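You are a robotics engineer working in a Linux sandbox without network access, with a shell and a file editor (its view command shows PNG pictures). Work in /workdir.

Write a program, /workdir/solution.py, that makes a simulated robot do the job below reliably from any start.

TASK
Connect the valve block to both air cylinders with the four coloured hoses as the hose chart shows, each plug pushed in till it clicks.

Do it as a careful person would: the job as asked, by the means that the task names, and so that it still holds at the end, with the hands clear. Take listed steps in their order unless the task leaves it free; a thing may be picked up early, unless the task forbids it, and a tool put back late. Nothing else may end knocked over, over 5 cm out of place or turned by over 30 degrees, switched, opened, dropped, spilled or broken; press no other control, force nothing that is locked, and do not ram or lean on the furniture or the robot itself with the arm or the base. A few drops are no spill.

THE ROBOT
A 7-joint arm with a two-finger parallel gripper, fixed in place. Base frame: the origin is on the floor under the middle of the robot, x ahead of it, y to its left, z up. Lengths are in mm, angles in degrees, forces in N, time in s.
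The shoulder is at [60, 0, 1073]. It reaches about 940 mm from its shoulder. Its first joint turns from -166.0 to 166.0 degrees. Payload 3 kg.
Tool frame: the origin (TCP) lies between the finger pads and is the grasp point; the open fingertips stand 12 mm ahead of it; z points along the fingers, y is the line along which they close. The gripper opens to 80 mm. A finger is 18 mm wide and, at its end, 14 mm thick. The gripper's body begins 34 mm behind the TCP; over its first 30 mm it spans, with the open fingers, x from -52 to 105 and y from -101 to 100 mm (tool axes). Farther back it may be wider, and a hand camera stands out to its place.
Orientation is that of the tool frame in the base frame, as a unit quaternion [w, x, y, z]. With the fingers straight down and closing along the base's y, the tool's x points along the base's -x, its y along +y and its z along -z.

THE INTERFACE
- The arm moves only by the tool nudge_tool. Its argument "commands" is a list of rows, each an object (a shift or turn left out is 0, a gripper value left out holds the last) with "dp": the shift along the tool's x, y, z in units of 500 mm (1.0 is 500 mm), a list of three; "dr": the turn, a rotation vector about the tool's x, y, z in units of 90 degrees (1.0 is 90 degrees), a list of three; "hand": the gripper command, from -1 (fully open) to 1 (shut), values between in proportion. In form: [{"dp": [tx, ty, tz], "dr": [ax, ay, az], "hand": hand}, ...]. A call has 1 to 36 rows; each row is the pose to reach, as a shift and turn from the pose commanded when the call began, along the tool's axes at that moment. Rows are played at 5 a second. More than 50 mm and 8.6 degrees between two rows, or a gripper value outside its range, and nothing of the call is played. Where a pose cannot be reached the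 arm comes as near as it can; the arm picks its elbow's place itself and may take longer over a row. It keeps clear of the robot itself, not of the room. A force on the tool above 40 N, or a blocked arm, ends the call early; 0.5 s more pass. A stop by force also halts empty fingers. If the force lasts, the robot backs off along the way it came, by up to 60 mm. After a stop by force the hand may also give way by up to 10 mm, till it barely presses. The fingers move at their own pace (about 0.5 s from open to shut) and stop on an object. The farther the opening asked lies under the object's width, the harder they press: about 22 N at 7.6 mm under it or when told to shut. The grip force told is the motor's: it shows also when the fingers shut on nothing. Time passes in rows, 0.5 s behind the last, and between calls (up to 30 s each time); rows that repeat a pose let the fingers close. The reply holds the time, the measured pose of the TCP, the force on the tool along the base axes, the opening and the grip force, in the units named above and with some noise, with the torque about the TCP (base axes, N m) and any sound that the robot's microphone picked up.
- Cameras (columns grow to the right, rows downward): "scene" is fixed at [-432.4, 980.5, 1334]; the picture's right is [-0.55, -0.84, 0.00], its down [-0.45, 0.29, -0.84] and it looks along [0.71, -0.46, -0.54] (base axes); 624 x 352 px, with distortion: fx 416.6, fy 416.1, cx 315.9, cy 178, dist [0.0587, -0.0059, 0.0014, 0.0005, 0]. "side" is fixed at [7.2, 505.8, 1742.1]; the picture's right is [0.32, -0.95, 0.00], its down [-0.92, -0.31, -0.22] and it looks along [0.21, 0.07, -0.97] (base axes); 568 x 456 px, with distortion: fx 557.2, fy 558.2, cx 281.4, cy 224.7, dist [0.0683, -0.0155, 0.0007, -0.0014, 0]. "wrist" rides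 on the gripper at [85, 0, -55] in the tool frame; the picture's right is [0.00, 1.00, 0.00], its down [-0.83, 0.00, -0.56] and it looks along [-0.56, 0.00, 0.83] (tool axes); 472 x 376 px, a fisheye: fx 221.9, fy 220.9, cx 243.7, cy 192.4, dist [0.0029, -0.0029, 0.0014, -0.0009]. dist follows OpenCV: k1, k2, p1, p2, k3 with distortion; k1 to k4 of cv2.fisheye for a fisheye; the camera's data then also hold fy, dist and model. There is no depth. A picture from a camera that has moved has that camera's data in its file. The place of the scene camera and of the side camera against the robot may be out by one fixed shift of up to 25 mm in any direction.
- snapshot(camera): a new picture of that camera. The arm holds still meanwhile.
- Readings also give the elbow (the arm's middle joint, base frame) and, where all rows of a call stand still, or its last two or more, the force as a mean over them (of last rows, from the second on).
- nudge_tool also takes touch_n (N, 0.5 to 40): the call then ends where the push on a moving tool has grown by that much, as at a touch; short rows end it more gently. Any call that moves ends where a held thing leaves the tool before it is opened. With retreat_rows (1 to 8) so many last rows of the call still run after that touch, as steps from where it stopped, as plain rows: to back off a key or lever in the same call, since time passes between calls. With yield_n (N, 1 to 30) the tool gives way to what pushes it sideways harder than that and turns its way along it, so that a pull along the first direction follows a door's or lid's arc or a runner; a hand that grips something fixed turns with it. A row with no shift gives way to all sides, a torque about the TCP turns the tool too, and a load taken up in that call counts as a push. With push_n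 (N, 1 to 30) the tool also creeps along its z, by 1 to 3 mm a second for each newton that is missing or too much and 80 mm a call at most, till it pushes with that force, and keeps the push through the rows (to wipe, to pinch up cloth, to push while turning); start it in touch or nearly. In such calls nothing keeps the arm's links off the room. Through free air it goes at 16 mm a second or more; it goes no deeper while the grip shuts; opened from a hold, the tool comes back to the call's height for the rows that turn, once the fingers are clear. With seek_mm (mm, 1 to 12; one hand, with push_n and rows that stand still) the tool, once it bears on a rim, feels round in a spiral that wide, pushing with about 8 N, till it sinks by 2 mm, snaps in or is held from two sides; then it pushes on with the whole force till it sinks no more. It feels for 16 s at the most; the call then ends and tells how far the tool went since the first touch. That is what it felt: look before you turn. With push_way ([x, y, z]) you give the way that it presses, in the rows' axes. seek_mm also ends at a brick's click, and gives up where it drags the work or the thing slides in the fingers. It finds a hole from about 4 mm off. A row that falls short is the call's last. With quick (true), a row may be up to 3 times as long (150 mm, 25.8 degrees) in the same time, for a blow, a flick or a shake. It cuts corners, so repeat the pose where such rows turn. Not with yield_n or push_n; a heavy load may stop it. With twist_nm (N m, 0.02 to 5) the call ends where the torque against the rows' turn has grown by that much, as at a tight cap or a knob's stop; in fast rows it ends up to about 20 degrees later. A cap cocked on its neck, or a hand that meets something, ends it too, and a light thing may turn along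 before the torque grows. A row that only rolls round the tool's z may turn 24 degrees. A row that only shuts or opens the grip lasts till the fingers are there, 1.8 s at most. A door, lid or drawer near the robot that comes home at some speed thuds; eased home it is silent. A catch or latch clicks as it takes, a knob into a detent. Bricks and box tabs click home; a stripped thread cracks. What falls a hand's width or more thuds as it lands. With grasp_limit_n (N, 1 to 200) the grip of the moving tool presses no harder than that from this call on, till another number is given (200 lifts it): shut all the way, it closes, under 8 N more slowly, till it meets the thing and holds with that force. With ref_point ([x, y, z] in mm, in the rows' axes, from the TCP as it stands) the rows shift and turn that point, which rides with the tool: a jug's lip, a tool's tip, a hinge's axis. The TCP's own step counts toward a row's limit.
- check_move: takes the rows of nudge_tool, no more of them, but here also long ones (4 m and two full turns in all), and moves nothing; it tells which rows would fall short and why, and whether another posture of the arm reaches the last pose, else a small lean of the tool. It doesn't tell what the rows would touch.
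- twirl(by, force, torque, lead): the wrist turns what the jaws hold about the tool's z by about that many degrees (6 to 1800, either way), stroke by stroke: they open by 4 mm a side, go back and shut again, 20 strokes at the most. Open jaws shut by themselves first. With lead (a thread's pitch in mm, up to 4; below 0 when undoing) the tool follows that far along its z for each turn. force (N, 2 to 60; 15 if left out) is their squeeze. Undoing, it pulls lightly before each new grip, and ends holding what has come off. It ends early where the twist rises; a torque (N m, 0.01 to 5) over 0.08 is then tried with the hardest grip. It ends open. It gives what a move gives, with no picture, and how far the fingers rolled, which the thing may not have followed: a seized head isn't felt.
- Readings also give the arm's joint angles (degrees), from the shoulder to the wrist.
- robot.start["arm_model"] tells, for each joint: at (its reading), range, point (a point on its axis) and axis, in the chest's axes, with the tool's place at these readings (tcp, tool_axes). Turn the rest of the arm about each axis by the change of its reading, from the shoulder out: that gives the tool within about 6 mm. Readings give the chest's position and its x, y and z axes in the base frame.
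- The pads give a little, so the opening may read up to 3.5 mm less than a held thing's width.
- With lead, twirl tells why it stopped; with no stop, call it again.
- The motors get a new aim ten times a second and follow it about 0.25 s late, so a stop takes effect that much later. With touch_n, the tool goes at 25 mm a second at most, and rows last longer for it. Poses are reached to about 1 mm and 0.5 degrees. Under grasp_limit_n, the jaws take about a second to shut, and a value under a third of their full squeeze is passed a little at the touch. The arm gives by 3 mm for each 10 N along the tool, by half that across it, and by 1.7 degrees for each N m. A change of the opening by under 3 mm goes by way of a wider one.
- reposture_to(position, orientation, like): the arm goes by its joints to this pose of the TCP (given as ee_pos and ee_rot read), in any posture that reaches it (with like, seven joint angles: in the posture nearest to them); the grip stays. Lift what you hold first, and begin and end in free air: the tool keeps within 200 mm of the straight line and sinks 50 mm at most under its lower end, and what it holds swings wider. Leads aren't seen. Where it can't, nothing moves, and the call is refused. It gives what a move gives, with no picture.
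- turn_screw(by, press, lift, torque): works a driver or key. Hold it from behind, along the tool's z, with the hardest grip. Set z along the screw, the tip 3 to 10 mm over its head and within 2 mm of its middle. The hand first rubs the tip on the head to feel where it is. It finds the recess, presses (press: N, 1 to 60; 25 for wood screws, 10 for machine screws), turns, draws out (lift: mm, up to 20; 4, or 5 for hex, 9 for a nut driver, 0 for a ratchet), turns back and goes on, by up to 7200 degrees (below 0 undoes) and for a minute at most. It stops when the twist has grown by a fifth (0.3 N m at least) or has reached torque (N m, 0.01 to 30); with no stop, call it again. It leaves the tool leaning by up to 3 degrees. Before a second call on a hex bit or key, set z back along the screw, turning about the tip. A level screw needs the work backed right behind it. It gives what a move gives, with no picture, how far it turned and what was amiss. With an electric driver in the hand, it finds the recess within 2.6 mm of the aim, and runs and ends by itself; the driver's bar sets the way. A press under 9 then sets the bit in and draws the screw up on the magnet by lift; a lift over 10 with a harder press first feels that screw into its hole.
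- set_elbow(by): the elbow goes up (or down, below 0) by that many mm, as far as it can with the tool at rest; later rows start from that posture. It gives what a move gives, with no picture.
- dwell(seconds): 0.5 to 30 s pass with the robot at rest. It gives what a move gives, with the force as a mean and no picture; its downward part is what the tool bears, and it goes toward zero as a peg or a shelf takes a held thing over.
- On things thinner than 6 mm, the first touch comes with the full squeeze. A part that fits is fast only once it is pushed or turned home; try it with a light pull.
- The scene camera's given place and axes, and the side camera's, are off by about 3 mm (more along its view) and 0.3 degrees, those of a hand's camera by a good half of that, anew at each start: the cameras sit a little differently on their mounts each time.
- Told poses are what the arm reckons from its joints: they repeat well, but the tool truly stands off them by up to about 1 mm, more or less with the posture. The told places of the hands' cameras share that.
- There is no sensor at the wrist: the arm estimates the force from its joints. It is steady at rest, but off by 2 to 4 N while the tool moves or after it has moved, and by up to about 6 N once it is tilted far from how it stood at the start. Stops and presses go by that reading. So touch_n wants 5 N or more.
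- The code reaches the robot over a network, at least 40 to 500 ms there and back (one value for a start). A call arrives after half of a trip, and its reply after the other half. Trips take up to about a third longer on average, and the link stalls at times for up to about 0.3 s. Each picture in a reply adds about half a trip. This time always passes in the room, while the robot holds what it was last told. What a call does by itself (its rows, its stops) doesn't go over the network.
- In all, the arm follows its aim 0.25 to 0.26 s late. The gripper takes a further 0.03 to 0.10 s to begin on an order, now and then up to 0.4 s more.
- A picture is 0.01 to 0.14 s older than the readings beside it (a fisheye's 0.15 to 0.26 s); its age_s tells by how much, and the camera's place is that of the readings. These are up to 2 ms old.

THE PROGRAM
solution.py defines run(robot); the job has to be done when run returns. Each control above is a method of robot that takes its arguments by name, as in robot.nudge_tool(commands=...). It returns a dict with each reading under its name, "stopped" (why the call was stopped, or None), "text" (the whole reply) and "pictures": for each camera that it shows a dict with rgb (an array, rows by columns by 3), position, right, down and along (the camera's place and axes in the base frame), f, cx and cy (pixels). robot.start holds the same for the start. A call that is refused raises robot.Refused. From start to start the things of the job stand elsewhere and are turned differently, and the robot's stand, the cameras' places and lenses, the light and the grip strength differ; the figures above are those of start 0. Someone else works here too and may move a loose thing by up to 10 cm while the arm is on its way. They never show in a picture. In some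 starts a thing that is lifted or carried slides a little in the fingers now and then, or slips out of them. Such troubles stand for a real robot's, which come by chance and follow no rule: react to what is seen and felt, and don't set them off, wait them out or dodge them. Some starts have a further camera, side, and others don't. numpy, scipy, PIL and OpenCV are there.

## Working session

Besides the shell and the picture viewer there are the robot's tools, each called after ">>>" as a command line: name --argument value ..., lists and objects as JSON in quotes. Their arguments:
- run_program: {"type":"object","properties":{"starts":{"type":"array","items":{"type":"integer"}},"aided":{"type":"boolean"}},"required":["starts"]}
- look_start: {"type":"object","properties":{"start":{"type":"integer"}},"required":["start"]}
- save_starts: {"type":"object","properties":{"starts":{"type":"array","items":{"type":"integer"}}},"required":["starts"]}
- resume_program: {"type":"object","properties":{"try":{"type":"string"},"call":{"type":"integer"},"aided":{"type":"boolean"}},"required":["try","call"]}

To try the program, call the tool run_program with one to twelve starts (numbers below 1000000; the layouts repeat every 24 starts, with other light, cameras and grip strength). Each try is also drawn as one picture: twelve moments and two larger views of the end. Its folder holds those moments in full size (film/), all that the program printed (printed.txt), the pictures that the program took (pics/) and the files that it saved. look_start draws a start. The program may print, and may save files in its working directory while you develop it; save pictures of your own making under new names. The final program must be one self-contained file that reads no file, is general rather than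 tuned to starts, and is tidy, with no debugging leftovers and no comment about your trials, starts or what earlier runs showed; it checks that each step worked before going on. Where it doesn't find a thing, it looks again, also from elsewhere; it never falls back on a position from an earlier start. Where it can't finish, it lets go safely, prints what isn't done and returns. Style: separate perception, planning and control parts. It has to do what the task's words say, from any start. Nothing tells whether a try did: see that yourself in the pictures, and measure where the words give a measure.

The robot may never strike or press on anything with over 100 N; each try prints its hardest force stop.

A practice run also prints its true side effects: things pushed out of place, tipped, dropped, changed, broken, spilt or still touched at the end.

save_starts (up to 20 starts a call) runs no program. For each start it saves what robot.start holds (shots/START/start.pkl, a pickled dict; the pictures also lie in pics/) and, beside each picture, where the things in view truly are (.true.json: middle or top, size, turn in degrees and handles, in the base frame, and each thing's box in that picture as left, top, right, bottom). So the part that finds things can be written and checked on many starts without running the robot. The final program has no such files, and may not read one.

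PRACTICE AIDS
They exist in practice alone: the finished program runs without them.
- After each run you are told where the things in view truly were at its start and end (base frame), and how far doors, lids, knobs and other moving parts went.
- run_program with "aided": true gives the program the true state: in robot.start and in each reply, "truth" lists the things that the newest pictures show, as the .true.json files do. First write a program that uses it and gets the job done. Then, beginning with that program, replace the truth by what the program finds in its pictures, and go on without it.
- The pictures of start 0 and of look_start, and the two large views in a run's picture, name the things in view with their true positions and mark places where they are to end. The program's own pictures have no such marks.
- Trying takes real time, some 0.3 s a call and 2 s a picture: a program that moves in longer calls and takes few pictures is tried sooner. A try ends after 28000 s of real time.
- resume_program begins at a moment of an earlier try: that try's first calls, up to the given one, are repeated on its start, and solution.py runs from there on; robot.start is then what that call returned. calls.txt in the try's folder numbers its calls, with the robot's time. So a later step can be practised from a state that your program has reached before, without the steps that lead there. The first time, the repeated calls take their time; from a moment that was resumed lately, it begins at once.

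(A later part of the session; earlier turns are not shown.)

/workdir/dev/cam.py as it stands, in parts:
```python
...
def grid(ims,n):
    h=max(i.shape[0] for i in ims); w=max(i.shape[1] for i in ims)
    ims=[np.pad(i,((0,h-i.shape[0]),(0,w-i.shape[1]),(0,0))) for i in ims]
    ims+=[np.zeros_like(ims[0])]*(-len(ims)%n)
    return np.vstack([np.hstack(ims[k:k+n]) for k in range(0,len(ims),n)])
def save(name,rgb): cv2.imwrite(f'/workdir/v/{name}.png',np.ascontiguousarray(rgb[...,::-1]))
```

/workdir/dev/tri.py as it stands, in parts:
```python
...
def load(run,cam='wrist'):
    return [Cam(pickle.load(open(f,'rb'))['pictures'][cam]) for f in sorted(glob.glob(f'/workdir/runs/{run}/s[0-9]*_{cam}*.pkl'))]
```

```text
truly, at the start (base frame, mm): red air hose middle [22.0, 620.0, 743.0]; red plug middle [94.0, 721.0, 746.0], turned -55.0 degrees; red plug middle [141.0, 651.0, 746.0], turned -55.0 degrees; green air hose middle [211.0, 407.0, 744.0]; green plug middle [261.0, 520.0, 746.0], turned -44.0 degrees; green plug middle [321.0, 462.0, 746.0], turned -44.0 degrees; blue air hose middle [287.0, 426.0, 743.0]; blue plug middle [343.0, 536.0, 746.0], turned -47.0 degrees; blue plug middle [400.0, 474.0, 746.0], turned -47.0 degrees; yellow air hose middle [355.0, 265.0, 743.0]; yellow plug middle [384.0, 385.0, 746.0], turned -33.0 degrees; yellow plug middle [454.0, 339.0, 746.0], turned -33.0 degrees; hose chart middle [531.0, 675.0, 873.0], turned -46.0 degrees
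truly, at the end (base frame, mm): red air hose middle [22.0, 620.0, 743.0]; red plug middle [94.0, 721.0, 746.0], turned -55.0 degrees; red plug middle [141.0, 651.0, 746.0], turned -55.0 degrees; green air hose middle [211.0, 407.0, 744.0]; green plug middle [261.0, 520.0, 746.0], turned -44.0 degrees; green plug middle [321.0, 462.0, 746.0], turned -44.0 degrees; blue air hose middle [287.0, 426.0, 743.0]; blue plug middle [343.0, 536.0, 746.0], turned -47.0 degrees; blue plug middle [400.0, 474.0, 746.0], turned -47.0 degrees; yellow air hose middle [355.0, 265.0, 743.0]; yellow plug middle [384.0, 385.0, 746.0], turned -33.0 degrees; yellow plug middle [454.0, 339.0, 746.0], turned -33.0 degrees; hose chart middle [531.0, 675.0, 873.0], turned -46.0 degrees; teal work shirt middle [643.0, 111.0, 749.0], its own corners (two of the hem, then the upper outer ends) [[578.0, 317.0, 742.0], [569.0, 305.0, 752.0], [753.0, 274.0, 745.0], [774.0, 277.0, 749.0]], the middle of its top edge [432.0, 115.0, 761.0], 31% lying open
jump None [64.9, -6.6, 3.7, 141.9, -65.1, 16.8, -96.5]
{'stopped': None, 'text': 'every row is in reach', 'every row is in reach': '', 'truth': [{'name': 'red air hose', 'centre': [22.0, 620.0, 743.0], 'corners': [[76.0, 709.0, 746.0], [-46.0, 612.0, 742.0], [-20.0, 558.0, 742.0], [124.0, 640.0, 746.0]], 'top_z': 747.0}, {'name': 'red plug', 'centre': [94.0, 721.0, 746.0], 'size': [13.0, 13.0, 46.0], 'yaw': -55.0, 'tilt': 90, 'foot_top_z': [740.0, 753.0]}, {'name': 'red plug', 'centre': [141.0, 651.0, 746.0], 'size': [13.0, 13.0, 46.0], 'yaw': -55.0, 'tilt': 90, 'foot_top_z': [740.0, 753.0]}, {'name': 'green air hose', 'centre': [211.0, 407.0, 744.0], 'corners': [[307.0, 447.0, 746.0], [247.0, 504.0, 746.0], [145.0, 376.0, 742.0], [192.0, 341.0, 745.0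]], 'top_z': 747.0}, {'name': 'green plug', 'centre': [261.0, 520.0, 746.0], 'size': [13.0, 13.0, 46.0], 'yaw': -44.0, 'tilt': 90, 'foot_top_z': [740.0, 753.0]}, {'name': 'green plug', 'centre': [321.0, 462.0, 746.0], 'size': [13.0, 13.0, 46.0], 'yaw': -44.0, 'tilt': 90, 'foot_top_z': [739.0, 754.0]}, {'name': 'blue air hose', 'centre': [287.0, 426.0, 743.0], 'corners': [[327.0, 521.0, 746.0], [217.0, 403.0, 742.0], [250.0, 359.0, 742.0], [385.0, 460.0, 746.0]], 'top_z': 747.0}, {'name': 'blue plug', 'centre': [343.0, 536.0, 746.0], 'size': [13.0, 13.0, 46.0], 'yaw': -47.0, 'tilt': 90, 'foot_top_z': [740.0, 753.0]}, {'name': 'blue plug', 'centre': [400.0, 474.0, 746.0], 'size': [13.0, 13.0, 46.0], 'yaw': -47.0, 'tilt': 90, 'foot_top_z': [740.0, 753.0]}, {'name': 'yellow air hose', 'centre': [355.0, 265.0, 743.0], 'corners': [[442.0, 321.0, 746.0], [372.0, 368.0, 746.0], [297.0, 228.0, 742.0], [340.0, 190.0, 742.0]], 'top_z': 747.0}, {'name': 'yellow plug', 'centre': [384.0, 385.0, 746.0], 'size': [13.0, 13.0, 46.0], 'yaw': -33.0, 'tilt': 90, 'foot_top_z': [740.0, 753.0]}, {'name': 'yellow plug', 'centre': [454.0, 339.0, 746.0], 'size': [13.0, 13.0, 46.0], 'yaw': -33.0, 'tilt': 90, 'foot_top_z': [740.0, 753.0]}, {'name': 'hose chart', 'centre': [531.0, 675.0, 873.0], 'size': [420.0, 193.0, 265.0], 'yaw': -46.0, 'tilt': 0, 'foot_top_z': [740.0, 1005.0]}, {'name': 'teal work shirt', 'centre': [643.0, 111.0, 749.0], 'corners': [[834.0, 130.0, 746.0], [578.0, 317.0, 742.0], [403.0, 141.0, 742.0], [647.0, -103.0, 755.0]], 'top_z': 775.0, 'own_corners': [[578.0, 317.0, 742.0], [569.0, 305.0, 752.0], [753.0, 274.0, 745.0], [774.0, 277.0, 749.0]], 'lies_open': 0.31, 'neck': [432.0, 115.0, 761.0]}]}

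start 33: the program ran to its end; ended at 16 s after 8 calls; force stops 0; side effects: none; picture: runs/013_start33/film.png
truly, at the start (base frame, mm): red air hose middle [91.0, 625.0, 743.0]; red plug middle [148.0, 734.0, 746.0], turned -47.0 degrees; red plug middle [205.0, 673.0, 746.0], turned -47.0 degrees; green air hose middle [279.0, 575.0, 743.0]; green plug middle [284.0, 698.0, 746.0], turned -22.0 degrees; green plug middle [362.0, 666.0, 746.0], turned -22.0 degrees; blue air hose middle [343.0, 433.0, 743.0]; blue plug middle [338.0, 557.0, 746.0], turned -17.0 degrees; blue plug middle [418.0, 532.0, 746.0], turned -17.0 degrees; yellow air hose middle [455.0, 350.0, 743.0]; yellow plug middle [472.0, 473.0, 746.0], turned -28.0 degrees; yellow plug middle [546.0, 434.0, 746.0], turned -28.0 degrees
truly, at the end (base frame, mm): red air hose middle [91.0, 625.0, 743.0]; red plug middle [148.0, 734.0, 746.0], turned -47.0 degrees; red plug middle [205.0, 673.0, 746.0], turned -47.0 degrees; green air hose middle [279.0, 575.0, 743.0]; green plug middle [284.0, 698.0, 746.0], turned -22.0 degrees; green plug middle [362.0, 666.0, 746.0], turned -22.0 degrees; blue air hose middle [343.0, 433.0, 743.0]; blue plug middle [338.0, 557.0, 746.0], turned -17.0 degrees; blue plug middle [418.0, 532.0, 746.0], turned -17.0 degrees; yellow air hose middle [455.0, 350.0, 743.0]; yellow plug middle [472.0, 473.0, 746.0], turned -28.0 degrees; yellow plug middle [546.0, 434.0, 746.0], turned -28.0 degrees; hose chart middle [607.0, 756.0, 873.0], turned -51.0 degrees; teal work shirt middle [714.0, 181.0, 749.0], its own corners (two of the hem, then the upper outer ends) [[649.0, 388.0, 742.0], [640.0, 376.0, 752.0], [824.0, 345.0, 745.0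], [845.0, 348.0, 749.0]], the middle of its top edge [503.0, 186.0, 761.0], 31% lying open
jump None [65.0, 6.9, 1.3, 126.6, -59.0, 15.9, -105.9]
{'stopped': None, 'text': 'every row is in reach', 'every row is in reach': '', 'truth': [{'name': 'red air hose', 'centre': [91.0, 625.0, 743.0], 'corners': [[132.0, 720.0, 746.0], [25.0, 607.0, 741.0], [59.0, 557.0, 740.0], [189.0, 659.0, 746.0]], 'top_z': 747.0}, {'name': 'red plug', 'centre': [148.0, 734.0, 746.0], 'size': [13.0, 13.0, 46.0], 'yaw': -47.0, 'tilt': 90, 'foot_top_z': [740.0, 753.0]}, {'name': 'red plug', 'centre': [205.0, 673.0, 746.0], 'size': [13.0, 13.0, 46.0], 'yaw': -47.0, 'tilt': 90, 'foot_top_z': [740.0, 753.0]}, {'name': 'green air hose', 'centre': [279.0, 575.0, 743.0], 'corners': [[354.0, 647.0, 746.0], [276.0, 679.0, 746.0], [228.0, 522.0, 742.0], [285.0, 508.0, 742.0]], 'top_z': 747.0}, {'name': 'green plug', 'centre': [284.0, 698.0, 746.0], 'size': [13.0, 13.0, 46.0], 'yaw': -22.0, 'tilt': 90, 'foot_top_z': [740.0, 753.0]}, {'name': 'green plug', 'centre': [362.0, 666.0, 746.0], 'size': [13.0, 13.0, 46.0], 'yaw': -22.0, 'tilt': 90, 'foot_top_z': [740.0, 753.0]}, {'name': 'blue air hose', 'centre': [343.0, 433.0, 743.0], 'corners': [[411.0, 512.0, 746.0], [331.0, 537.0, 746.0], [294.0, 380.0, 742.0], [344.0, 357.0, 742.0]], 'top_z': 747.0}, {'name': 'blue plug', 'centre': [338.0, 557.0, 746.0], 'size': [13.0, 13.0, 46.0], 'yaw': -17.0, 'tilt': 90, 'foot_top_z': [740.0, 753.0]}, {'name': 'blue plug', 'centre': [418.0, 532.0, 746.0], 'size': [13.0, 13.0, 46.0], 'yaw': -17.0, 'tilt': 90, 'foot_top_z': [740.0, 753.0]}, {'name': 'yellow air hose', 'centre': [455.0, 350.0, 743.0], 'corners': [[537.0, 415.0, 746.0], [462.0, 454.0, 746.0], [400.0, 312.0, 742.0], [448.0, 275.0, 742.0]], 'top_z': 747.0}, {'name':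 'yellow plug', 'centre': [472.0, 473.0, 746.0], 'size': [13.0, 13.0, 46.0], 'yaw': -28.0, 'tilt': 90, 'foot_top_z': [740.0, 753.0]}, {'name': 'yellow plug', 'centre': [546.0, 434.0, 746.0], 'size': [13.0, 13.0, 46.0], 'yaw': -28.0, 'tilt': 90, 'foot_top_z': [740.0, 753.0]}, {'name': 'hose chart', 'centre': [607.0, 756.0, 873.0], 'size': [420.0, 193.0, 265.0], 'yaw': -51.0, 'tilt': 0, 'foot_top_z': [740.0, 1005.0]}, {'name': 'teal work shirt', 'centre': [714.0, 181.0, 749.0], 'corners': [[904.0, 201.0, 746.0], [649.0, 388.0, 742.0], [473.0, 212.0, 742.0], [718.0, -32.0, 755.0]], 'top_z': 775.0, 'own_corners': [[649.0, 388.0, 742.0], [640.0, 376.0, 752.0], [824.0, 345.0, 745.0], [845.0, 348.0, 749.0]], 'lies_open': 0.31, 'neck': [503.0, 186.0, 761.0]}]}

start 34: the program ran to its end; ended at 15 s after 8 calls; force stops 0; side effects: none; picture: runs/013_start34/film.png
truly, at the start (base frame, mm): red air hose middle [111.0, 565.0, 741.0]; red plug middle [167.0, 676.0, 747.0], turned -47.0 degrees; red plug middle [227.0, 610.0, 746.0], turned -49.0 degrees; green air hose middle [195.0, 656.0, 743.0]; green plug middle [268.0, 755.0, 746.0], turned -56.0 degrees; green plug middle [315.0, 686.0, 746.0], turned -57.0 degrees; blue air hose middle [343.0, 487.0, 743.0]; blue plug middle [399.0, 597.0, 746.0], turned -47.0 degrees; blue plug middle [456.0, 536.0, 746.0], turned -47.0 degrees; yellow air hose middle [472.0, 342.0, 743.0]; yellow plug middle [498.0, 463.0, 746.0], turned -32.0 degrees; yellow plug middle [570.0, 418.0, 746.0], turned -32.0 degrees
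truly, at the end (base frame, mm): red air hose middle [111.0, 565.0, 741.0]; red plug middle [167.0, 676.0, 747.0], turned -47.0 degrees; red plug middle [227.0, 610.0, 746.0], turned -49.0 degrees; green air hose middle [195.0, 656.0, 743.0]; green plug middle [268.0, 755.0, 746.0], turned -56.0 degrees; green plug middle [315.0, 686.0, 746.0], turned -57.0 degrees; blue air hose middle [343.0, 487.0, 743.0]; blue plug middle [399.0, 597.0, 746.0], turned -47.0 degrees; blue plug middle [456.0, 536.0, 746.0], turned -47.0 degrees; yellow air hose middle [472.0, 342.0, 743.0]; yellow plug middle [498.0, 463.0, 746.0], turned -32.0 degrees; yellow plug middle [570.0, 418.0, 746.0], turned -32.0 degrees; teal work shirt middle [714.0, 181.0, 749.0], its own corners (two of the hem, then the upper outer ends) [[649.0, 388.0, 742.0], [640.0, 376.0, 752.0], [824.0, 345.0, 745.0], [845.0, 348.0, 749.0]], the middle of its top edge [503.0, 186.0, 761.0], 31% lying open; hose chart middle [652.0, 806.0, 873.0], turned -47.0 degrees
jump None [59.2, 6.8, 4.7, 126.9, -59.2, 14.6, -107.5]
{'stopped': None, 'text': 'every row is in reach', 'every row is in reach': '', 'truth': [{'name': 'red air hose', 'centre': [111.0, 565.0, 741.0], 'corners': [[152.0, 662.0, 747.0], [44.0, 549.0, 735.0], [78.0, 498.0, 734.0], [211.0, 596.0, 746.0]], 'top_z': 747.0}, {'name': 'red plug', 'centre': [167.0, 676.0, 747.0], 'size': [13.0, 13.0, 46.0], 'yaw': -47.0, 'tilt': 89, 'foot_top_z': [740.0, 754.0]}, {'name': 'red plug', 'centre': [227.0, 610.0, 746.0], 'size': [13.0, 13.0, 46.0], 'yaw': -49.0, 'tilt': 90, 'foot_top_z': [740.0, 753.0]}, {'name': 'green air hose', 'centre': [195.0, 656.0, 743.0], 'corners': [[250.0, 743.0, 746.0], [123.0, 639.0, 742.0], [163.0, 596.0, 742.0], [297.0, 674.0, 746.0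]], 'top_z': 747.0}, {'name': 'green plug', 'centre': [268.0, 755.0, 746.0], 'size': [13.0, 13.0, 46.0], 'yaw': -56.0, 'tilt': 90, 'foot_top_z': [740.0, 753.0]}, {'name': 'green plug', 'centre': [315.0, 686.0, 746.0], 'size': [13.0, 13.0, 46.0], 'yaw': -57.0, 'tilt': 90, 'foot_top_z': [740.0, 753.0]}, {'name': 'blue air hose', 'centre': [343.0, 487.0, 743.0], 'corners': [[384.0, 583.0, 746.0], [273.0, 465.0, 742.0], [306.0, 421.0, 742.0], [441.0, 522.0, 746.0]], 'top_z': 747.0}, {'name': 'blue plug', 'centre': [399.0, 597.0, 746.0], 'size': [13.0, 13.0, 46.0], 'yaw': -47.0, 'tilt': 90, 'foot_top_z': [740.0, 753.0]}, {'name': 'blue plug', 'centre': [456.0, 536.0, 746.0], 'size': [13.0, 13.0, 46.0], 'yaw': -47.0, 'tilt': 90, 'foot_top_z': [740.0, 753.0]}, {'name': 'yellow air hose', 'centre': [472.0, 342.0, 743.0], 'corners': [[558.0, 400.0, 746.0], [487.0, 445.0, 746.0], [416.0, 303.0, 742.0], [459.0, 267.0, 742.0]], 'top_z': 747.0}, {'name': 'yellow plug', 'centre': [498.0, 463.0, 746.0], 'size': [13.0, 13.0, 46.0], 'yaw': -32.0, 'tilt': 90, 'foot_top_z': [740.0, 753.0]}, {'name': 'yellow plug', 'centre': [570.0, 418.0, 746.0], 'size': [13.0, 13.0, 46.0], 'yaw': -32.0, 'tilt': 90, 'foot_top_z': [740.0, 753.0]}, {'name': 'teal work shirt', 'centre': [714.0, 181.0, 749.0], 'corners': [[904.0, 201.0, 746.0], [649.0, 388.0, 742.0], [473.0, 212.0, 742.0], [718.0, -32.0, 755.0]], 'top_z': 775.0, 'own_corners': [[649.0, 388.0, 742.0], [640.0, 376.0, 752.0], [824.0, 345.0, 745.0], [845.0, 348.0, 749.0]], 'lies_open': 0.31, 'neck': [503.0, 186.0, 761.0]}, {'name': 'hose chart', 'centre': [652.0, 806.0, 873.0], 'size': [420.0, 193.0, 265.0], 'yaw': -47.0, 'tilt': 0, 'foot_top_z': [740.0, 1005.0]}]}

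start 35: the program ran to its end; ended at 19 s after 8 calls; force stops 0; side effects: none; picture: runs/013_start35/film.png
truly, at the start (base frame, mm): red air hose middle [430.0, 560.0, 743.0]; red plug middle [553.0, 550.0, 746.0], turned -115.0 degrees; red plug middle [518.0, 473.0, 746.0], turned -115.0 degrees; green air hose middle [409.0, 299.0, 743.0]; green plug middle [503.0, 382.0, 746.0], turned -66.0 degrees; green plug middle [530.0, 305.0, 747.0], turned -68.0 degrees; blue air hose middle [475.0, 297.0, 747.0]; blue plug middle [560.0, 259.0, 748.0], turned 78.0 degrees; blue plug middle [515.0, 178.0, 747.0], turned 8.0 degrees; yellow air hose middle [463.0, 162.0, 743.0]; yellow plug middle [582.0, 166.0, 746.0], turned -115.0 degrees; yellow plug middle [562.0, 82.0, 746.0], turned -110.0 degrees
truly, at the end (base frame, mm): red air hose middle [430.0, 560.0, 743.0]; red plug middle [553.0, 550.0, 746.0], turned -115.0 degrees; red plug middle [518.0, 473.0, 746.0], turned -115.0 degrees; green air hose middle [409.0, 299.0, 743.0]; green plug middle [503.0, 382.0, 746.0], turned -66.0 degrees; green plug middle [530.0, 305.0, 747.0], turned -68.0 degrees; blue air hose middle [475.0, 297.0, 747.0]; blue plug middle [560.0, 259.0, 748.0], turned 78.0 degrees; blue plug middle [515.0, 178.0, 747.0], turned 8.0 degrees; yellow air hose middle [463.0, 162.0, 743.0]; yellow plug middle [582.0, 166.0, 746.0], turned -115.0 degrees; yellow plug middle [562.0, 82.0, 746.0], turned -110.0 degrees; hose chart middle [859.0, 252.0, 873.0], turned -86.0 degrees; teal work shirt middle [483.0, -277.0, 749.0], its own corners (two of the hem, then the upper outer ends) [[583.0, -85.0, 742.0], [568.0, -87.0, 752.0], [677.0, -239.0, 745.0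], [693.0, -252.0, 749.0]], the middle of its top edge [337.0, -124.0, 761.0], 31% lying open
jump None [17.8, -14.4, 18.7, 148.4, -58.3, 22.7, -91.0]
{'stopped': None, 'text': 'every row is in reach', 'every row is in reach': '', 'truth': [{'name': 'red air hose', 'centre': [430.0, 560.0, 743.0], 'corners': [[534.0, 558.0, 746.0], [388.0, 614.0, 742.0], [357.0, 559.0, 742.0], [499.0, 482.0, 746.0]], 'top_z': 747.0}, {'name': 'red plug', 'centre': [553.0, 550.0, 746.0], 'size': [13.0, 13.0, 46.0], 'yaw': -115.0, 'tilt': 90, 'foot_top_z': [740.0, 753.0]}, {'name': 'red plug', 'centre': [518.0, 473.0, 746.0], 'size': [13.0, 13.0, 46.0], 'yaw': -115.0, 'tilt': 90, 'foot_top_z': [740.0, 753.0]}, {'name': 'green air hose', 'centre': [409.0, 299.0, 743.0], 'corners': [[510.0, 297.0, 747.0], [484.0, 374.0, 746.0], [335.0, 295.0, 742.0], [363.0, 248.0, 742.0]], 'top_z': 747.0}, {'name': 'green plug', 'centre': [503.0, 382.0, 746.0], 'size': [13.0, 13.0, 46.0], 'yaw': -66.0, 'tilt': 90, 'foot_top_z': [740.0, 753.0]}, {'name': 'green plug', 'centre': [530.0, 305.0, 747.0], 'size': [13.0, 13.0, 46.0], 'yaw': -68.0, 'tilt': 89, 'foot_top_z': [740.0, 754.0]}, {'name': 'blue air hose', 'centre': [475.0, 297.0, 747.0], 'corners': [[539.0, 263.0, 746.0], [456.0, 366.0, 750.0], [414.0, 341.0, 745.0], [511.0, 199.0, 748.0]], 'top_z': 751.0}, {'name': 'blue plug', 'centre': [560.0, 259.0, 748.0], 'size': [13.0, 13.0, 46.0], 'yaw': 78.0, 'tilt': 95, 'foot_top_z': [738.0, 757.0]}, {'name': 'blue plug', 'centre': [515.0, 178.0, 747.0], 'size': [13.0, 13.0, 46.0], 'yaw': 8.0, 'tilt': 88, 'foot_top_z': [738.0, 756.0]}, {'name': 'yellow air hose', 'centre': [463.0, 162.0, 743.0], 'corners': [[563.0, 175.0, 746.0], [418.0, 212.0, 742.0], [389.0, 154.0, 742.0], [542.0, 89.0, 746.0]], 'top_z': 747.0},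 {'name': 'yellow plug', 'centre': [582.0, 166.0, 746.0], 'size': [13.0, 13.0, 46.0], 'yaw': -115.0, 'tilt': 90, 'foot_top_z': [739.0, 754.0]}, {'name': 'yellow plug', 'centre': [562.0, 82.0, 746.0], 'size': [13.0, 13.0, 46.0], 'yaw': -110.0, 'tilt': 90, 'foot_top_z': [740.0, 753.0]}, {'name': 'hose chart', 'centre': [859.0, 252.0, 873.0], 'size': [420.0, 193.0, 265.0], 'yaw': -86.0, 'tilt': 0, 'foot_top_z': [740.0, 1005.0]}, {'name': 'teal work shirt', 'centre': [483.0, -277.0, 749.0], 'corners': [[631.0, -398.0, 746.0], [583.0, -85.0, 742.0], [334.0, -85.0, 742.0], [335.0, -430.0, 755.0]], 'top_z': 775.0, 'own_corners': [[583.0, -85.0, 742.0], [568.0, -87.0, 752.0], [677.0, -239.0, 745.0], [693.0, -252.0, 749.0]], 'lies_open': 0.31, 'neck': [337.0, -124.0, 761.0]}]}
```

```bash
cd /workdir; ls; ls src dev runs; cat src/a_head.py; cat src/b_rig.py
```

```text
dev
pics
runs
shots
solution.py
src
start0
v
dev:
__pycache__
build.sh
cam.py
lib.py
mont.py
sol.py
t_rig.py
tri.py

runs:
003_start0
004_start0
005_start0
006_start0
007_start0
008_start0
009_start0
010_start0
011_start0
013_start24
013_start25
013_start26
013_start27
013_start28
013_start29
013_start30
013_start31
013_start32
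013_start33
013_start34
013_start35

src:
a_head.py
b_rig.py
"""Connect the valve block to both air cylinders as the hose chart shows.

Lengths are in mm, angles in degrees. Most of the work is done in the rig frame: its origin is on
the bench under the middle of the row of ports, x points into the ports, y to the left and z up.

Parts: geometry, perception (pictures to poses), planning (poses to moves) and control.
"""
from dataclasses import dataclass, field

import cv2
import numpy as np
from scipy import ndimage, optimize
from scipy.spatial.transform import Rotation

# ======================================================================================
# Geometry: sizes of the parts, frames and cameras
# ======================================================================================

COLOURS = ("red", "green", "blue", "yellow")
PORT_NAMES = ("CLAMP IN", "CLAMP OUT", "A", "B", "C", "D", "FEED OUT", "FEED IN")
PORT_Y = np.array([224.5, 145.5, 57.0, 19.0, -19.0, -57.0, -145.5, -224.5])
VALVE_PORTS = (2, 3, 4, 5)
PORT_Z = 36.0
COLLAR_RADIUS, COLLAR_LENGTH, BORE_RADIUS = 6.5, 4.5, 3.9

# A plug, along its axis from the middle of its coloured sleeve.
SLEEVE_RADIUS, SLEEVE_HALF, PLUG_TIP, PLUG_TAIL = 6.5, 14.0, 24.0, -22.0
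HOSE_LENGTH = 400.0

USUAL_BENCH_HEIGHT = 740.0  # a first guess only: the height is then seen and felt

# The rig as boxes (low corner, high corner).
VALVE_BODY = ((9, -78, 0), (69, 78, 68))
SOLENOIDS = (((30, 8, 68), (66, 68, 88)), ((30, -68, 68), (66, -8, 88)))
COILS = (((34, 22, 88), (62, 54, 112)), ((34, -54, 88), (62, -22, 112)))
CYLINDERS = (((9, 130, 0), (55, 240, 64)), ((9, -240, 0), (55, -130, 64)))
RIG_BOXES = np.array((VALVE_BODY,) + SOLENOIDS + COILS + CYLINDERS, float)

UP = np.array([0.0, 0.0, 1.0])


def heading(angle):
    """The level unit vector at this angle."""
    a = np.radians(angle)
    return np.array([np.cos(a), np.sin(a), 0.0])


def turn_z(angle):
    return Rotation.from_euler("z", angle, degrees=True).as_matrix()


def wrap(angle):
    return (angle + 180.0) % 360.0 - 180.0


def bearing(v):
    return float(np.degrees(np.arctan2(v[1], v[0])))


def lattice(*axes):
    """All combinations of the values on these axes, one to a row."""
    return np.stack(np.meshgrid(*axes, indexing="ij"), -1).reshape(-1, len(axes)).astype(float)


@dataclass
class Frame:
    """An upright frame, given in the robot's base frame."""
    origin: np.ndarray = field(default_factory=lambda: np.zeros(3))
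    yaw: float = 0.0

    @property
    def axes(self):
        return turn_z(self.yaw)

    def to_base(self, points):
        return np.asarray(points) @ self.axes.T + self.origin

    def from_base(self, points):
        return (np.asarray(points) - self.origin) @ self.axes


class View:
    """A picture with its camera, placed in the given frame."""

    def __init__(self, picture, frame=None):
        frame = frame or Frame()
        self.picture = picture
        self.rgb = np.asarray(picture["rgb"], np.float32)
        u, _, vt = np.linalg.svd(np.array([picture[k] for k in ("right", "down", "along")], float))
        self.axes = u @ vt @ frame.axes
        self.position = frame.from_base(np.asarray(picture["position"], float))
        self.focal = np.array([picture["f"], picture.get("fy", picture["f"])], float)
        self.centre = np.array([picture["cx"], picture["cy"]], float)
        self.fisheye = picture.get("model") == "fisheye"
        self.dist = np.asarray(picture.get("dist", np.zeros(5)), float)

    def _distort(self, xy):
        x, y = xy[..., 0], xy[..., 1]
        r2, k = np.minimum(x * x + y * y, 3.0), self.dist
        if self.fisheye:
            return xy * (1 + r2 * (k[0] + r2 * (k[1] + r2 * (k[2] + r2 * k[3]))))[..., None]
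        gain = 1 + r2 * (k[0] + r2 * (k[1] + r2 * k[4]))
        return np.stack([x * gain + 2 * k[2] * x * y + k[3] * (r2 + 2 * x * x),
                         y * gain + k[2] * (r2 + 2 * y * y) + 2 * k[3] * x * y], -1)

    def project(self, points):
        q = (np.asarray(points, float) - self.position) @ self.axes.T
        if self.fisheye:
            r = np.hypot(q[..., 0], q[..., 1]) + 1e-9
            xy = q[..., :2] * (np.arctan2(r, q[..., 2]) / r)[..., None]
        else:
            xy = q[..., :2] / np.maximum(q[..., 2:], 1e-3)
        return self._distort(xy) * self.focal + self.centre

    def rays(self, pixels):
        seen = (np.asarray(pixels, float) - self.centre) / self.focal
        xy = seen.copy()
        for _ in range(8):
            xy += seen - self._distort(xy)
        r = np.linalg.norm(xy, axis=-1, keepdims=True) + 1e-9
        angle = r if self.fisheye else np.arctan(r)
        return np.concatenate([xy / r * np.sin(angle), np.cos(angle)], -1) @ self.axes

    def at_height(self, pixels, z):
        d = self.rays(pixels)
        return self.position + d * ((z - self.position[2]) / d[..., 2])[..., None]

    def inside(self, pixels):
        h, w = self.rgb.shape[:2]
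        ok = (pixels > 2).all(-1) & (pixels < (w - 3, h - 3)).all(-1)
        if self.fisheye:
            ok &= np.linalg.norm(pixels - self.centre, axis=-1) < 0.48 * w
        return ok


def sample(image, pixels):
    """The image's values at these pixel positions, interpolated."""
    flat = np.asarray(pixels, np.float32).reshape(-1, 2)
    padded = np.resize(flat, (-(-len(flat) // 1024), 1024, 2))
    values = cv2.remap(image, padded, None, cv2.INTER_LINEAR, borderMode=cv2.BORDER_REPLICATE)
    values = values.reshape((-1,) + image.shape[2:])[:len(flat)]
    return values.reshape(np.shape(pixels)[:-1] + image.shape[2:])


def hidden_by_rig(eye, points):
    """Which of these points the rig hides from the eye (rig frame)."""
    d = eye - points
    d = np.where(np.abs(d) < 1e-6, 1e-6, d)[..., None, :]
    a = (RIG_BOXES[:, 0] + 0.5 - points[..., None, :]) / d
    b = (RIG_BOXES[:, 1] - 0.5 - points[..., None, :]) / d
    near, far = np.minimum(a, b).max(-1), np.maximum(a, b).min(-1)
    return ((near < far) & (far > 0) & (near < 1)).any(-1)


# ======================================================================================
# Perception: the rig and the chart
# ======================================================================================

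def box_skin(box, inset=4.0):
    """Points spread over the top and the sides of a box."""
    low, high = np.array(box, float)
    spans = [np.linspace(a + inset, b - inset, n) for a, b, n in zip(low, high, (3, 5, 2))]
    return np.vstack([lattice(spans[0], spans[1], high[2:]),
                      lattice((low[0], high[0]), spans[1], spans[2]),
                      lattice(spans[0], (low[1], high[1]), spans[2])])


class RigFinder:
    """Finds the rig in any picture by its blue solenoids, black coils and pale tops."""

    PARTS = (np.vstack([box_skin(b) for b in SOLENOIDS]),
             np.vstack([box_skin(b) for b in COILS]),
             lattice((13, 26), (-72, -60, -46, 46, 60, 72), (68,)),
             lattice((14, 24, 40, 50), (135, 146, 224, 235), (64,)),
             lattice((14, 24, 40, 50), (-135, -146, -224, -235), (64,)),
             np.vstack([lattice((-12, -30), np.linspace(-240, 240, 13), (0,)),
                        lattice((15, 30, 45), (-104, 104), (0,))]))
    POINTS = np.vstack(PARTS)
    PART_OF = np.repeat(np.arange(len(PARTS)), [len(p) for p in PARTS])
    GOOD_SCORE = 1.15

    def __init__(self, view):
        self.view = view
        rgb = cv2.GaussianBlur(view.rgb, (0, 0), 0.8)
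        blue = np.clip(((rgb[..., 2] - rgb[..., :2].max(-1)) / (rgb[..., 2] + 25) - 0.2) / 0.2, 0, 1)
        self.features = np.dstack([blue, np.log(rgb.mean(-1) + 10)]).astype(np.float32)

    def scores(self, origins, yaw):
        """How well the rig fits at each of these origins, which lie close together."""
        axes = turn_z(yaw)
        eye = (self.view.position - origins[len(origins) // 2]) @ axes
        keep = ~hidden_by_rig(eye, self.POINTS)
        pixels = self.view.project(self.POINTS[keep] @ axes.T + origins[:, None])
        values, part = sample(self.features, pixels), self.PART_OF[keep]
        if len(set(part)) < len(self.PARTS):
            return np.zeros(len(origins))
        blue, light = values[..., 0] * self.view.inside(pixels), values[..., 1]
        bench = np.median(light[:, part == 5], axis=1, keepdims=True)
        pale = np.clip((light - bench) / 0.4, -0.5, 1) * self.view.inside(pixels)
        dark = np.clip((bench - light) / 0.5, -0.5, 1)
        return (blue[:, part == 0].mean(1) - blue[:, part != 0].mean(1)
                + 0.7 * (dark - blue)[:, part == 1].mean(1)
                + 0.3 * sum(pale[:, part == k].mean(1) for k in (2, 3, 4))
                - 0.4 * np.maximum(pale, 0)[:, part == 5].mean(1))

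    def best_near(self, origin, yaws, step, reach):
        """The best fit (score, origin, yaw) on a grid round this origin."""
        span = np.arange(-reach, reach + 0.1, step)
        origins = origin + lattice(span, span, (0,))
        scores, yaw = max(((self.scores(origins, y), y) for y in yaws), key=lambda t: t[0].max())
        return scores.max(), origins[scores.argmax()], yaw

    def find(self, bench_z):
        """The rig's frame, if the rig stands at one of the picture's blue patches; else None."""
        count, _, stats, centres = cv2.connectedComponentsWithStats(
            (self.features[..., 0] > 0.6).astype(np.uint8))
        fits = []
        for k in sorted(range(1, count), key=lambda i: -stats[i, cv2.CC_STAT_AREA])[:12]:
            if self.view.rays(centres[k])[2] > -0.1:
                continue
            spot = self.view.at_height(centres[k], bench_z + 80) - 80 * UP
            _, origin, yaw = max((self.best_near(spot - 42 * heading(y), [y], 8, 48)
                                  for y in bearing(spot) + np.arange(-90, 91, 4)), key=lambda f: f[0])
            fits.append(self.best_near(origin, yaw + np.arange(-4, 4.1), 2, 10))
        score, origin, yaw = max(fits, key=lambda f: f[0], default=(0.0, None, None))
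        self.score = score
        return Frame(origin, float(yaw)) if score > self.GOOD_SCORE else None
```

```bash
cd /workdir; cat dev/lib.py; cat dev/cam.py; cat dev/tri.py; cat solution.py; cat dev/build.sh
```

```text
import numpy as np, pickle, time
from scipy.spatial.transform import Rotation as Ro
def quat2R(q): return Ro.from_quat([q[1],q[2],q[3],q[0]]).as_matrix()
def R2quat(R):
    x,y,z,w=Ro.from_matrix(R).as_quat(); return [float(w),float(x),float(y),float(z)]
def toolR(yaw,tilt):
    """camera side toward yaw; fingers lean toward yaw by tilt"""
    a,t=np.radians([yaw,tilt]); f=np.array([np.cos(a),np.sin(a),0]); u=np.array([0,0,1.])
    x=f*np.cos(t)+u*np.sin(t); z=f*np.sin(t)-u*np.cos(t)
    return np.column_stack([x,np.cross(z,x),z])
class Kin:
    def __init__(s,st):
        m=st['arm_model']; s.at=np.array(m['at']); s.rng=np.array(m['range']); s.pt=np.array(m['point']); s.ax=np.array(m['axis'])
        s.ax/=np.linalg.norm(s.ax,axis=1,keepdims=True)
        s.tcp=np.array(m['tcp']); s.R0=np.array(m['tool_axes']).T; s.c=np.array(st['chest position'])
    def fk(s,q):
        R=np.eye(3); t=np.zeros(3); P=[];A=[]
        Rs=Ro.from_rotvec(s.ax*np.radians(q-s.at)[:,None]).as_matrix()
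        for i in range(7):
            P.append(R@s.pt[i]+t); A.append(R@s.ax[i])
            t=t+R@(s.pt[i]-Rs[i]@s.pt[i]); R=R@Rs[i]
        p=R@s.tcp+t; P=np.array(P);A=np.array(A)
        J=np.vstack([np.cross(A,p-P).T,300*A.T])
        return p+s.c,R@s.R0,J
    def ik(s,p,R,q,it=60):
        q=np.array(q,float)
        for _ in range(it):
            p0,R0,J=s.fk(q); e=np.r_[p-p0,300*Ro.from_matrix(R@R0.T).as_rotvec()]
            if np.linalg.norm(e)<0.2: break
            d=np.degrees(J.T@np.linalg.solve(J@J.T+100*np.eye(6),e)); d*=min(1,15/np.abs(d).max())
            q=np.clip(q+d,s.rng[:,0]+2,s.rng[:,1]-2)
        return q,np.linalg.norm(e)
class Arm:
    def __init__(s,robot):
        s.r=robot; s.n=0; s.hand=-1; s.take(robot.start); s.kin=Kin(robot.start) if 'arm_model' in robot.start else None
    def take(s,r):
        s.last=r; s.p=np.array(r['ee_pos'],float); s.R=quat2R(r['ee_rot']); s.q=np.array(r['joint angles']); return r
    def log(s,tag,r):
        t=r['text'].split('\n')
        keep=[l for l in t if not l.startswith(('chest','elbow','ee_rot','joints allow'))]
        print(tag,'|',' | '.join(keep))
    def rows(s,poses,hand):
        return [dict(dp=(s.R.T@(p-s.p)/500).tolist(),dr=(Ro.from_matrix(s.R.T@R).as_rotvec()/(np.pi/2)).tolist(),hand=hand) for p,R in poses]
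    def go(s,p,R=None,step=40,turn=7,width=None,tag='go',hold=2,**kw):
        R=s.R if R is None else R; p=np.array(p,float)
        if width is not None: s.hand=1-width/40
        rv=Ro.from_matrix(s.R.T@R).as_rotvec()
        n=int(max(1,np.ceil(np.linalg.norm(p-s.p)/step),np.ceil(np.degrees(np.linalg.norm(rv))/turn)))
        poses=[(s.p+(p-s.p)*k/n,s.R@Ro.from_rotvec(rv*k/n).as_matrix()) for k in range(1,n+1)]
        poses+=poses[-1:]*hold
        for i in range(0,len(poses),36):
            r=s.take(s.r.nudge_tool(commands=s.rows(poses[i:i+36],s.hand),**kw)); s.log(tag,r)
            if r['stopped']: break
        return r
    def grip(s,width,**kw):
        s.hand=1-width/40
        r=s.take(s.r.nudge_tool(commands=[dict(hand=s.hand)]*3,**kw)); s.log('grip',r); return r
    def jump(s,p,R,like):
        r=s.take(s.r.reposture_to(position=list(map(float,p)),orientation=R2quat(R),like=list(map(float,like)))); s.log('jump',r); return r
    def snap(s,cam='wrist',tag=''):
        r=s.r.snapshot(camera=cam); 
        d=dict(r); d['pose']=(s.p,s.R)
        pickle.dump(d,open(f's{s.n:03d}_{cam}{tag}.pkl','wb')); s.n+=1
        return r
import numpy as np, cv2, pickle, json, glob
class Cam:
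    def __init__(s,p):
        s.rgb=p.get('rgb'); s.pos=np.array(p['position'],float)
        R=np.array([p['right'],p['down'],p['along']],float)
        u,_,vt=np.linalg.svd(R); s.R=u@vt
        s.fx=p['f']; s.fy=p.get('fy',p['f']); s.cx=p['cx']; s.cy=p['cy']
        s.d=np.array(p.get('dist',[0]*5),float); s.fish=p.get('model')=='fisheye'
    def project(s,P):
        q=(np.asarray(P,float)-s.pos)@s.R.T
        x,y,z=q[...,0],q[...,1],q[...,2]
        if s.fish:
            r=np.hypot(x,y)+1e-12; t=np.arctan2(r,z); k=s.d
            td=t*(1+k[0]*t**2+k[1]*t**4+k[2]*t**6+k[3]*t**8)
            a,b=td*x/r,td*y/r
        else:
            z=np.maximum(z,1e-3); x=x/z;y=y/z; r2=np.minimum(x*x+y*y,3); k1,k2,p1,p2,k3=s.d
            g=1+k1*r2+k2*r2**2+k3*r2**3
            a=x*g+2*p1*x*y+p2*(r2+2*x*x); b=y*g+p1*(r2+2*y*y)+2*p2*x*y
        return np.stack([s.fx*a+s.cx,s.fy*b+s.cy],-1)
    def ray(s,uv):
        uv=np.asarray(uv,float); a=(uv[...,0]-s.cx)/s.fx; b=(uv[...,1]-s.cy)/s.fy
        if s.fish:
            td=np.hypot(a,b)+1e-12; t=td.copy(); k=s.d
            for _ in range(8): t=td/(1+k[0]*t**2+k[1]*t**4+k[2]*t**6+k[3]*t**8)
            q=np.stack([np.sin(t)*a/td,np.sin(t)*b/td,np.cos(t)],-1)
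        else:
            x,y=a.copy(),b.copy(); k1,k2,p1,p2,k3=s.d
            for _ in range(10):
                r2=x*x+y*y; g=1+k1*r2+k2*r2**2+k3*r2**3
                x,y=(a-2*p1*x*y-p2*(r2+2*x*x))/g,(b-p1*(r2+2*y*y)-2*p2*x*y)/g
            q=np.stack([x,y,np.ones_like(x)],-1); q/=np.linalg.norm(q,axis=-1,keepdims=True)
        return q@s.R
    def hit(s,uv,z):
        d=s.ray(uv); return s.pos+d*((z-s.pos[2])/d[...,2])[...,None]
    def plane(s,o,ex,ey,w,h,res):
        u,v=np.meshgrid(np.arange(w)*res,np.arange(h)*res)
        P=np.asarray(o)+u[...,None]*np.asarray(ex)+v[...,None]*np.asarray(ey)
        m=s.project(P).astype(np.float32)
        return cv2.remap(s.rgb,m[...,0],m[...,1],cv2.INTER_CUBIC)
def start(i): return pickle.load(open(f'/workdir/shots/{i}/start.pkl','rb'))
def truth(i):
    T={}
    for f in glob.glob(f'/workdir/shots/{i}/pics/*.true.json'):
        for t in json.load(open(f))['things']: T[(t['name'],tuple(t['centre']))]=t
    return list(T.values())
def grid(ims,n):
    h=max(i.shape[0] for i in ims); w=max(i.shape[1] for i in ims)
    ims=[np.pad(i,((0,h-i.shape[0]),(0,w-i.shape[1]),(0,0))) for i in ims]
    ims+=[np.zeros_like(ims[0])]*(-len(ims)%n)
    return np.vstack([np.hstack(ims[k:k+n]) for k in range(0,len(ims),n)])
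def save(name,rgb): cv2.imwrite(f'/workdir/v/{name}.png',np.ascontiguousarray(rgb[...,::-1]))
from cam import *
def tri(obs):
    A=np.zeros((3,3));b=np.zeros(3)
    for c,uv in obs:
        d=c.ray(np.array(uv,float)); M=np.eye(3)-np.outer(d,d); A+=M; b+=M@c.pos
    P=np.linalg.solve(A,b); return P,[np.round(c.project(P)-uv,1) for c,uv in obs]
def load(run,cam='wrist'):
    return [Cam(pickle.load(open(f,'rb'))['pictures'][cam]) for f in sorted(glob.glob(f'/workdir/runs/{run}/s[0-9]*_{cam}*.pkl'))]
import sys; sys.path.insert(0,'/workdir/dev')
from lib import *
import sol
def run(robot):
    a=Arm(robot); a.log=lambda t,r: print(t,r['stopped'],r['joint angles']) if r['stopped'] or t=='jump' else None
    fr=sol.RigFinder(sol.View(robot.start['pictures']['scene'])).find(740)
    p=fr.to_base([-150,0,290]); R=toolR(fr.yaw,40)
    a.jump(p,R,[sol.bearing(p-[60,0,0]),5,0,125,-45,25,-115]); a.go(p,R,hold=0)
    r=a.snap(); fr=sol.RigFinder(sol.View(r['pictures']['wrist'])).find(740) or fr
    for y in (140,-140):
        a.go(fr.to_base([-170,y,160]),toolR(fr.yaw,25),hold=1); a.snap()
    rows=a.rows([(fr.to_base([-170,300,20]),toolR(fr.yaw+60,0))],-1)
    r=robot.check_move(commands=rows); print({k:v for k,v in r.items() if k!='pictures'})
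#!/bin/bash
cat /workdir/src/[a-z]_*.py > /workdir/dev/sol.py
```

```bash
cd /workdir/dev; cat > v1.py <<'E'
from cam import *
ims=[]
for s in (25,27,31,35):
    for k in range(3):
        d=pickle.load(open(f'/workdir/runs/013_start{s}/s00{k}_wrist.pkl','rb'))
        ims.append(d['pictures']['wrist']['rgb'])
save('a',grid(ims,3))
print(d['truth'][:3]); print([t['name'] for t in d['truth']])
print({k:v for k,v in d['pictures']['wrist'].items() if k!='rgb'})
E
python3 v1.py
```

```text
[{'name': 'red air hose', 'centre': [430.0, 560.0, 743.0], 'corners': [[534.0, 558.0, 746.0], [388.0, 614.0, 742.0], [357.0, 559.0, 742.0], [499.0, 482.0, 746.0]], 'top_z': 747.0}, {'name': 'red plug', 'centre': [553.0, 550.0, 746.0], 'size': [13.0, 13.0, 46.0], 'yaw': -115.0, 'tilt': 90, 'foot_top_z': [740.0, 753.0]}, {'name': 'red plug', 'centre': [518.0, 473.0, 746.0], 'size': [13.0, 13.0, 46.0], 'yaw': -115.0, 'tilt': 90, 'foot_top_z': [740.0, 753.0]}]
['red air hose', 'red plug', 'red plug', 'green air hose', 'green plug', 'green plug', 'blue air hose', 'blue plug', 'blue plug', 'yellow air hose', 'yellow plug', 'yellow plug', 'hose chart', 'teal work shirt']
{'position': array([501.2, 142.1, 985. ]), 'right': array([-0.0045, -1.    , -0.002 ]), 'down': array([-0.987 ,  0.0041,  0.1603]), 'along': array([-0.1603,  0.0027, -0.9871]), 'f': 221.9, 'cx': 243.7, 'cy': 192.4, 'fy': 220.9, 'dist': array([ 0.0029, -0.0029,  0.0014, -0.0009]), 'model': 'fisheye', 'age_s': 0.217}
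```

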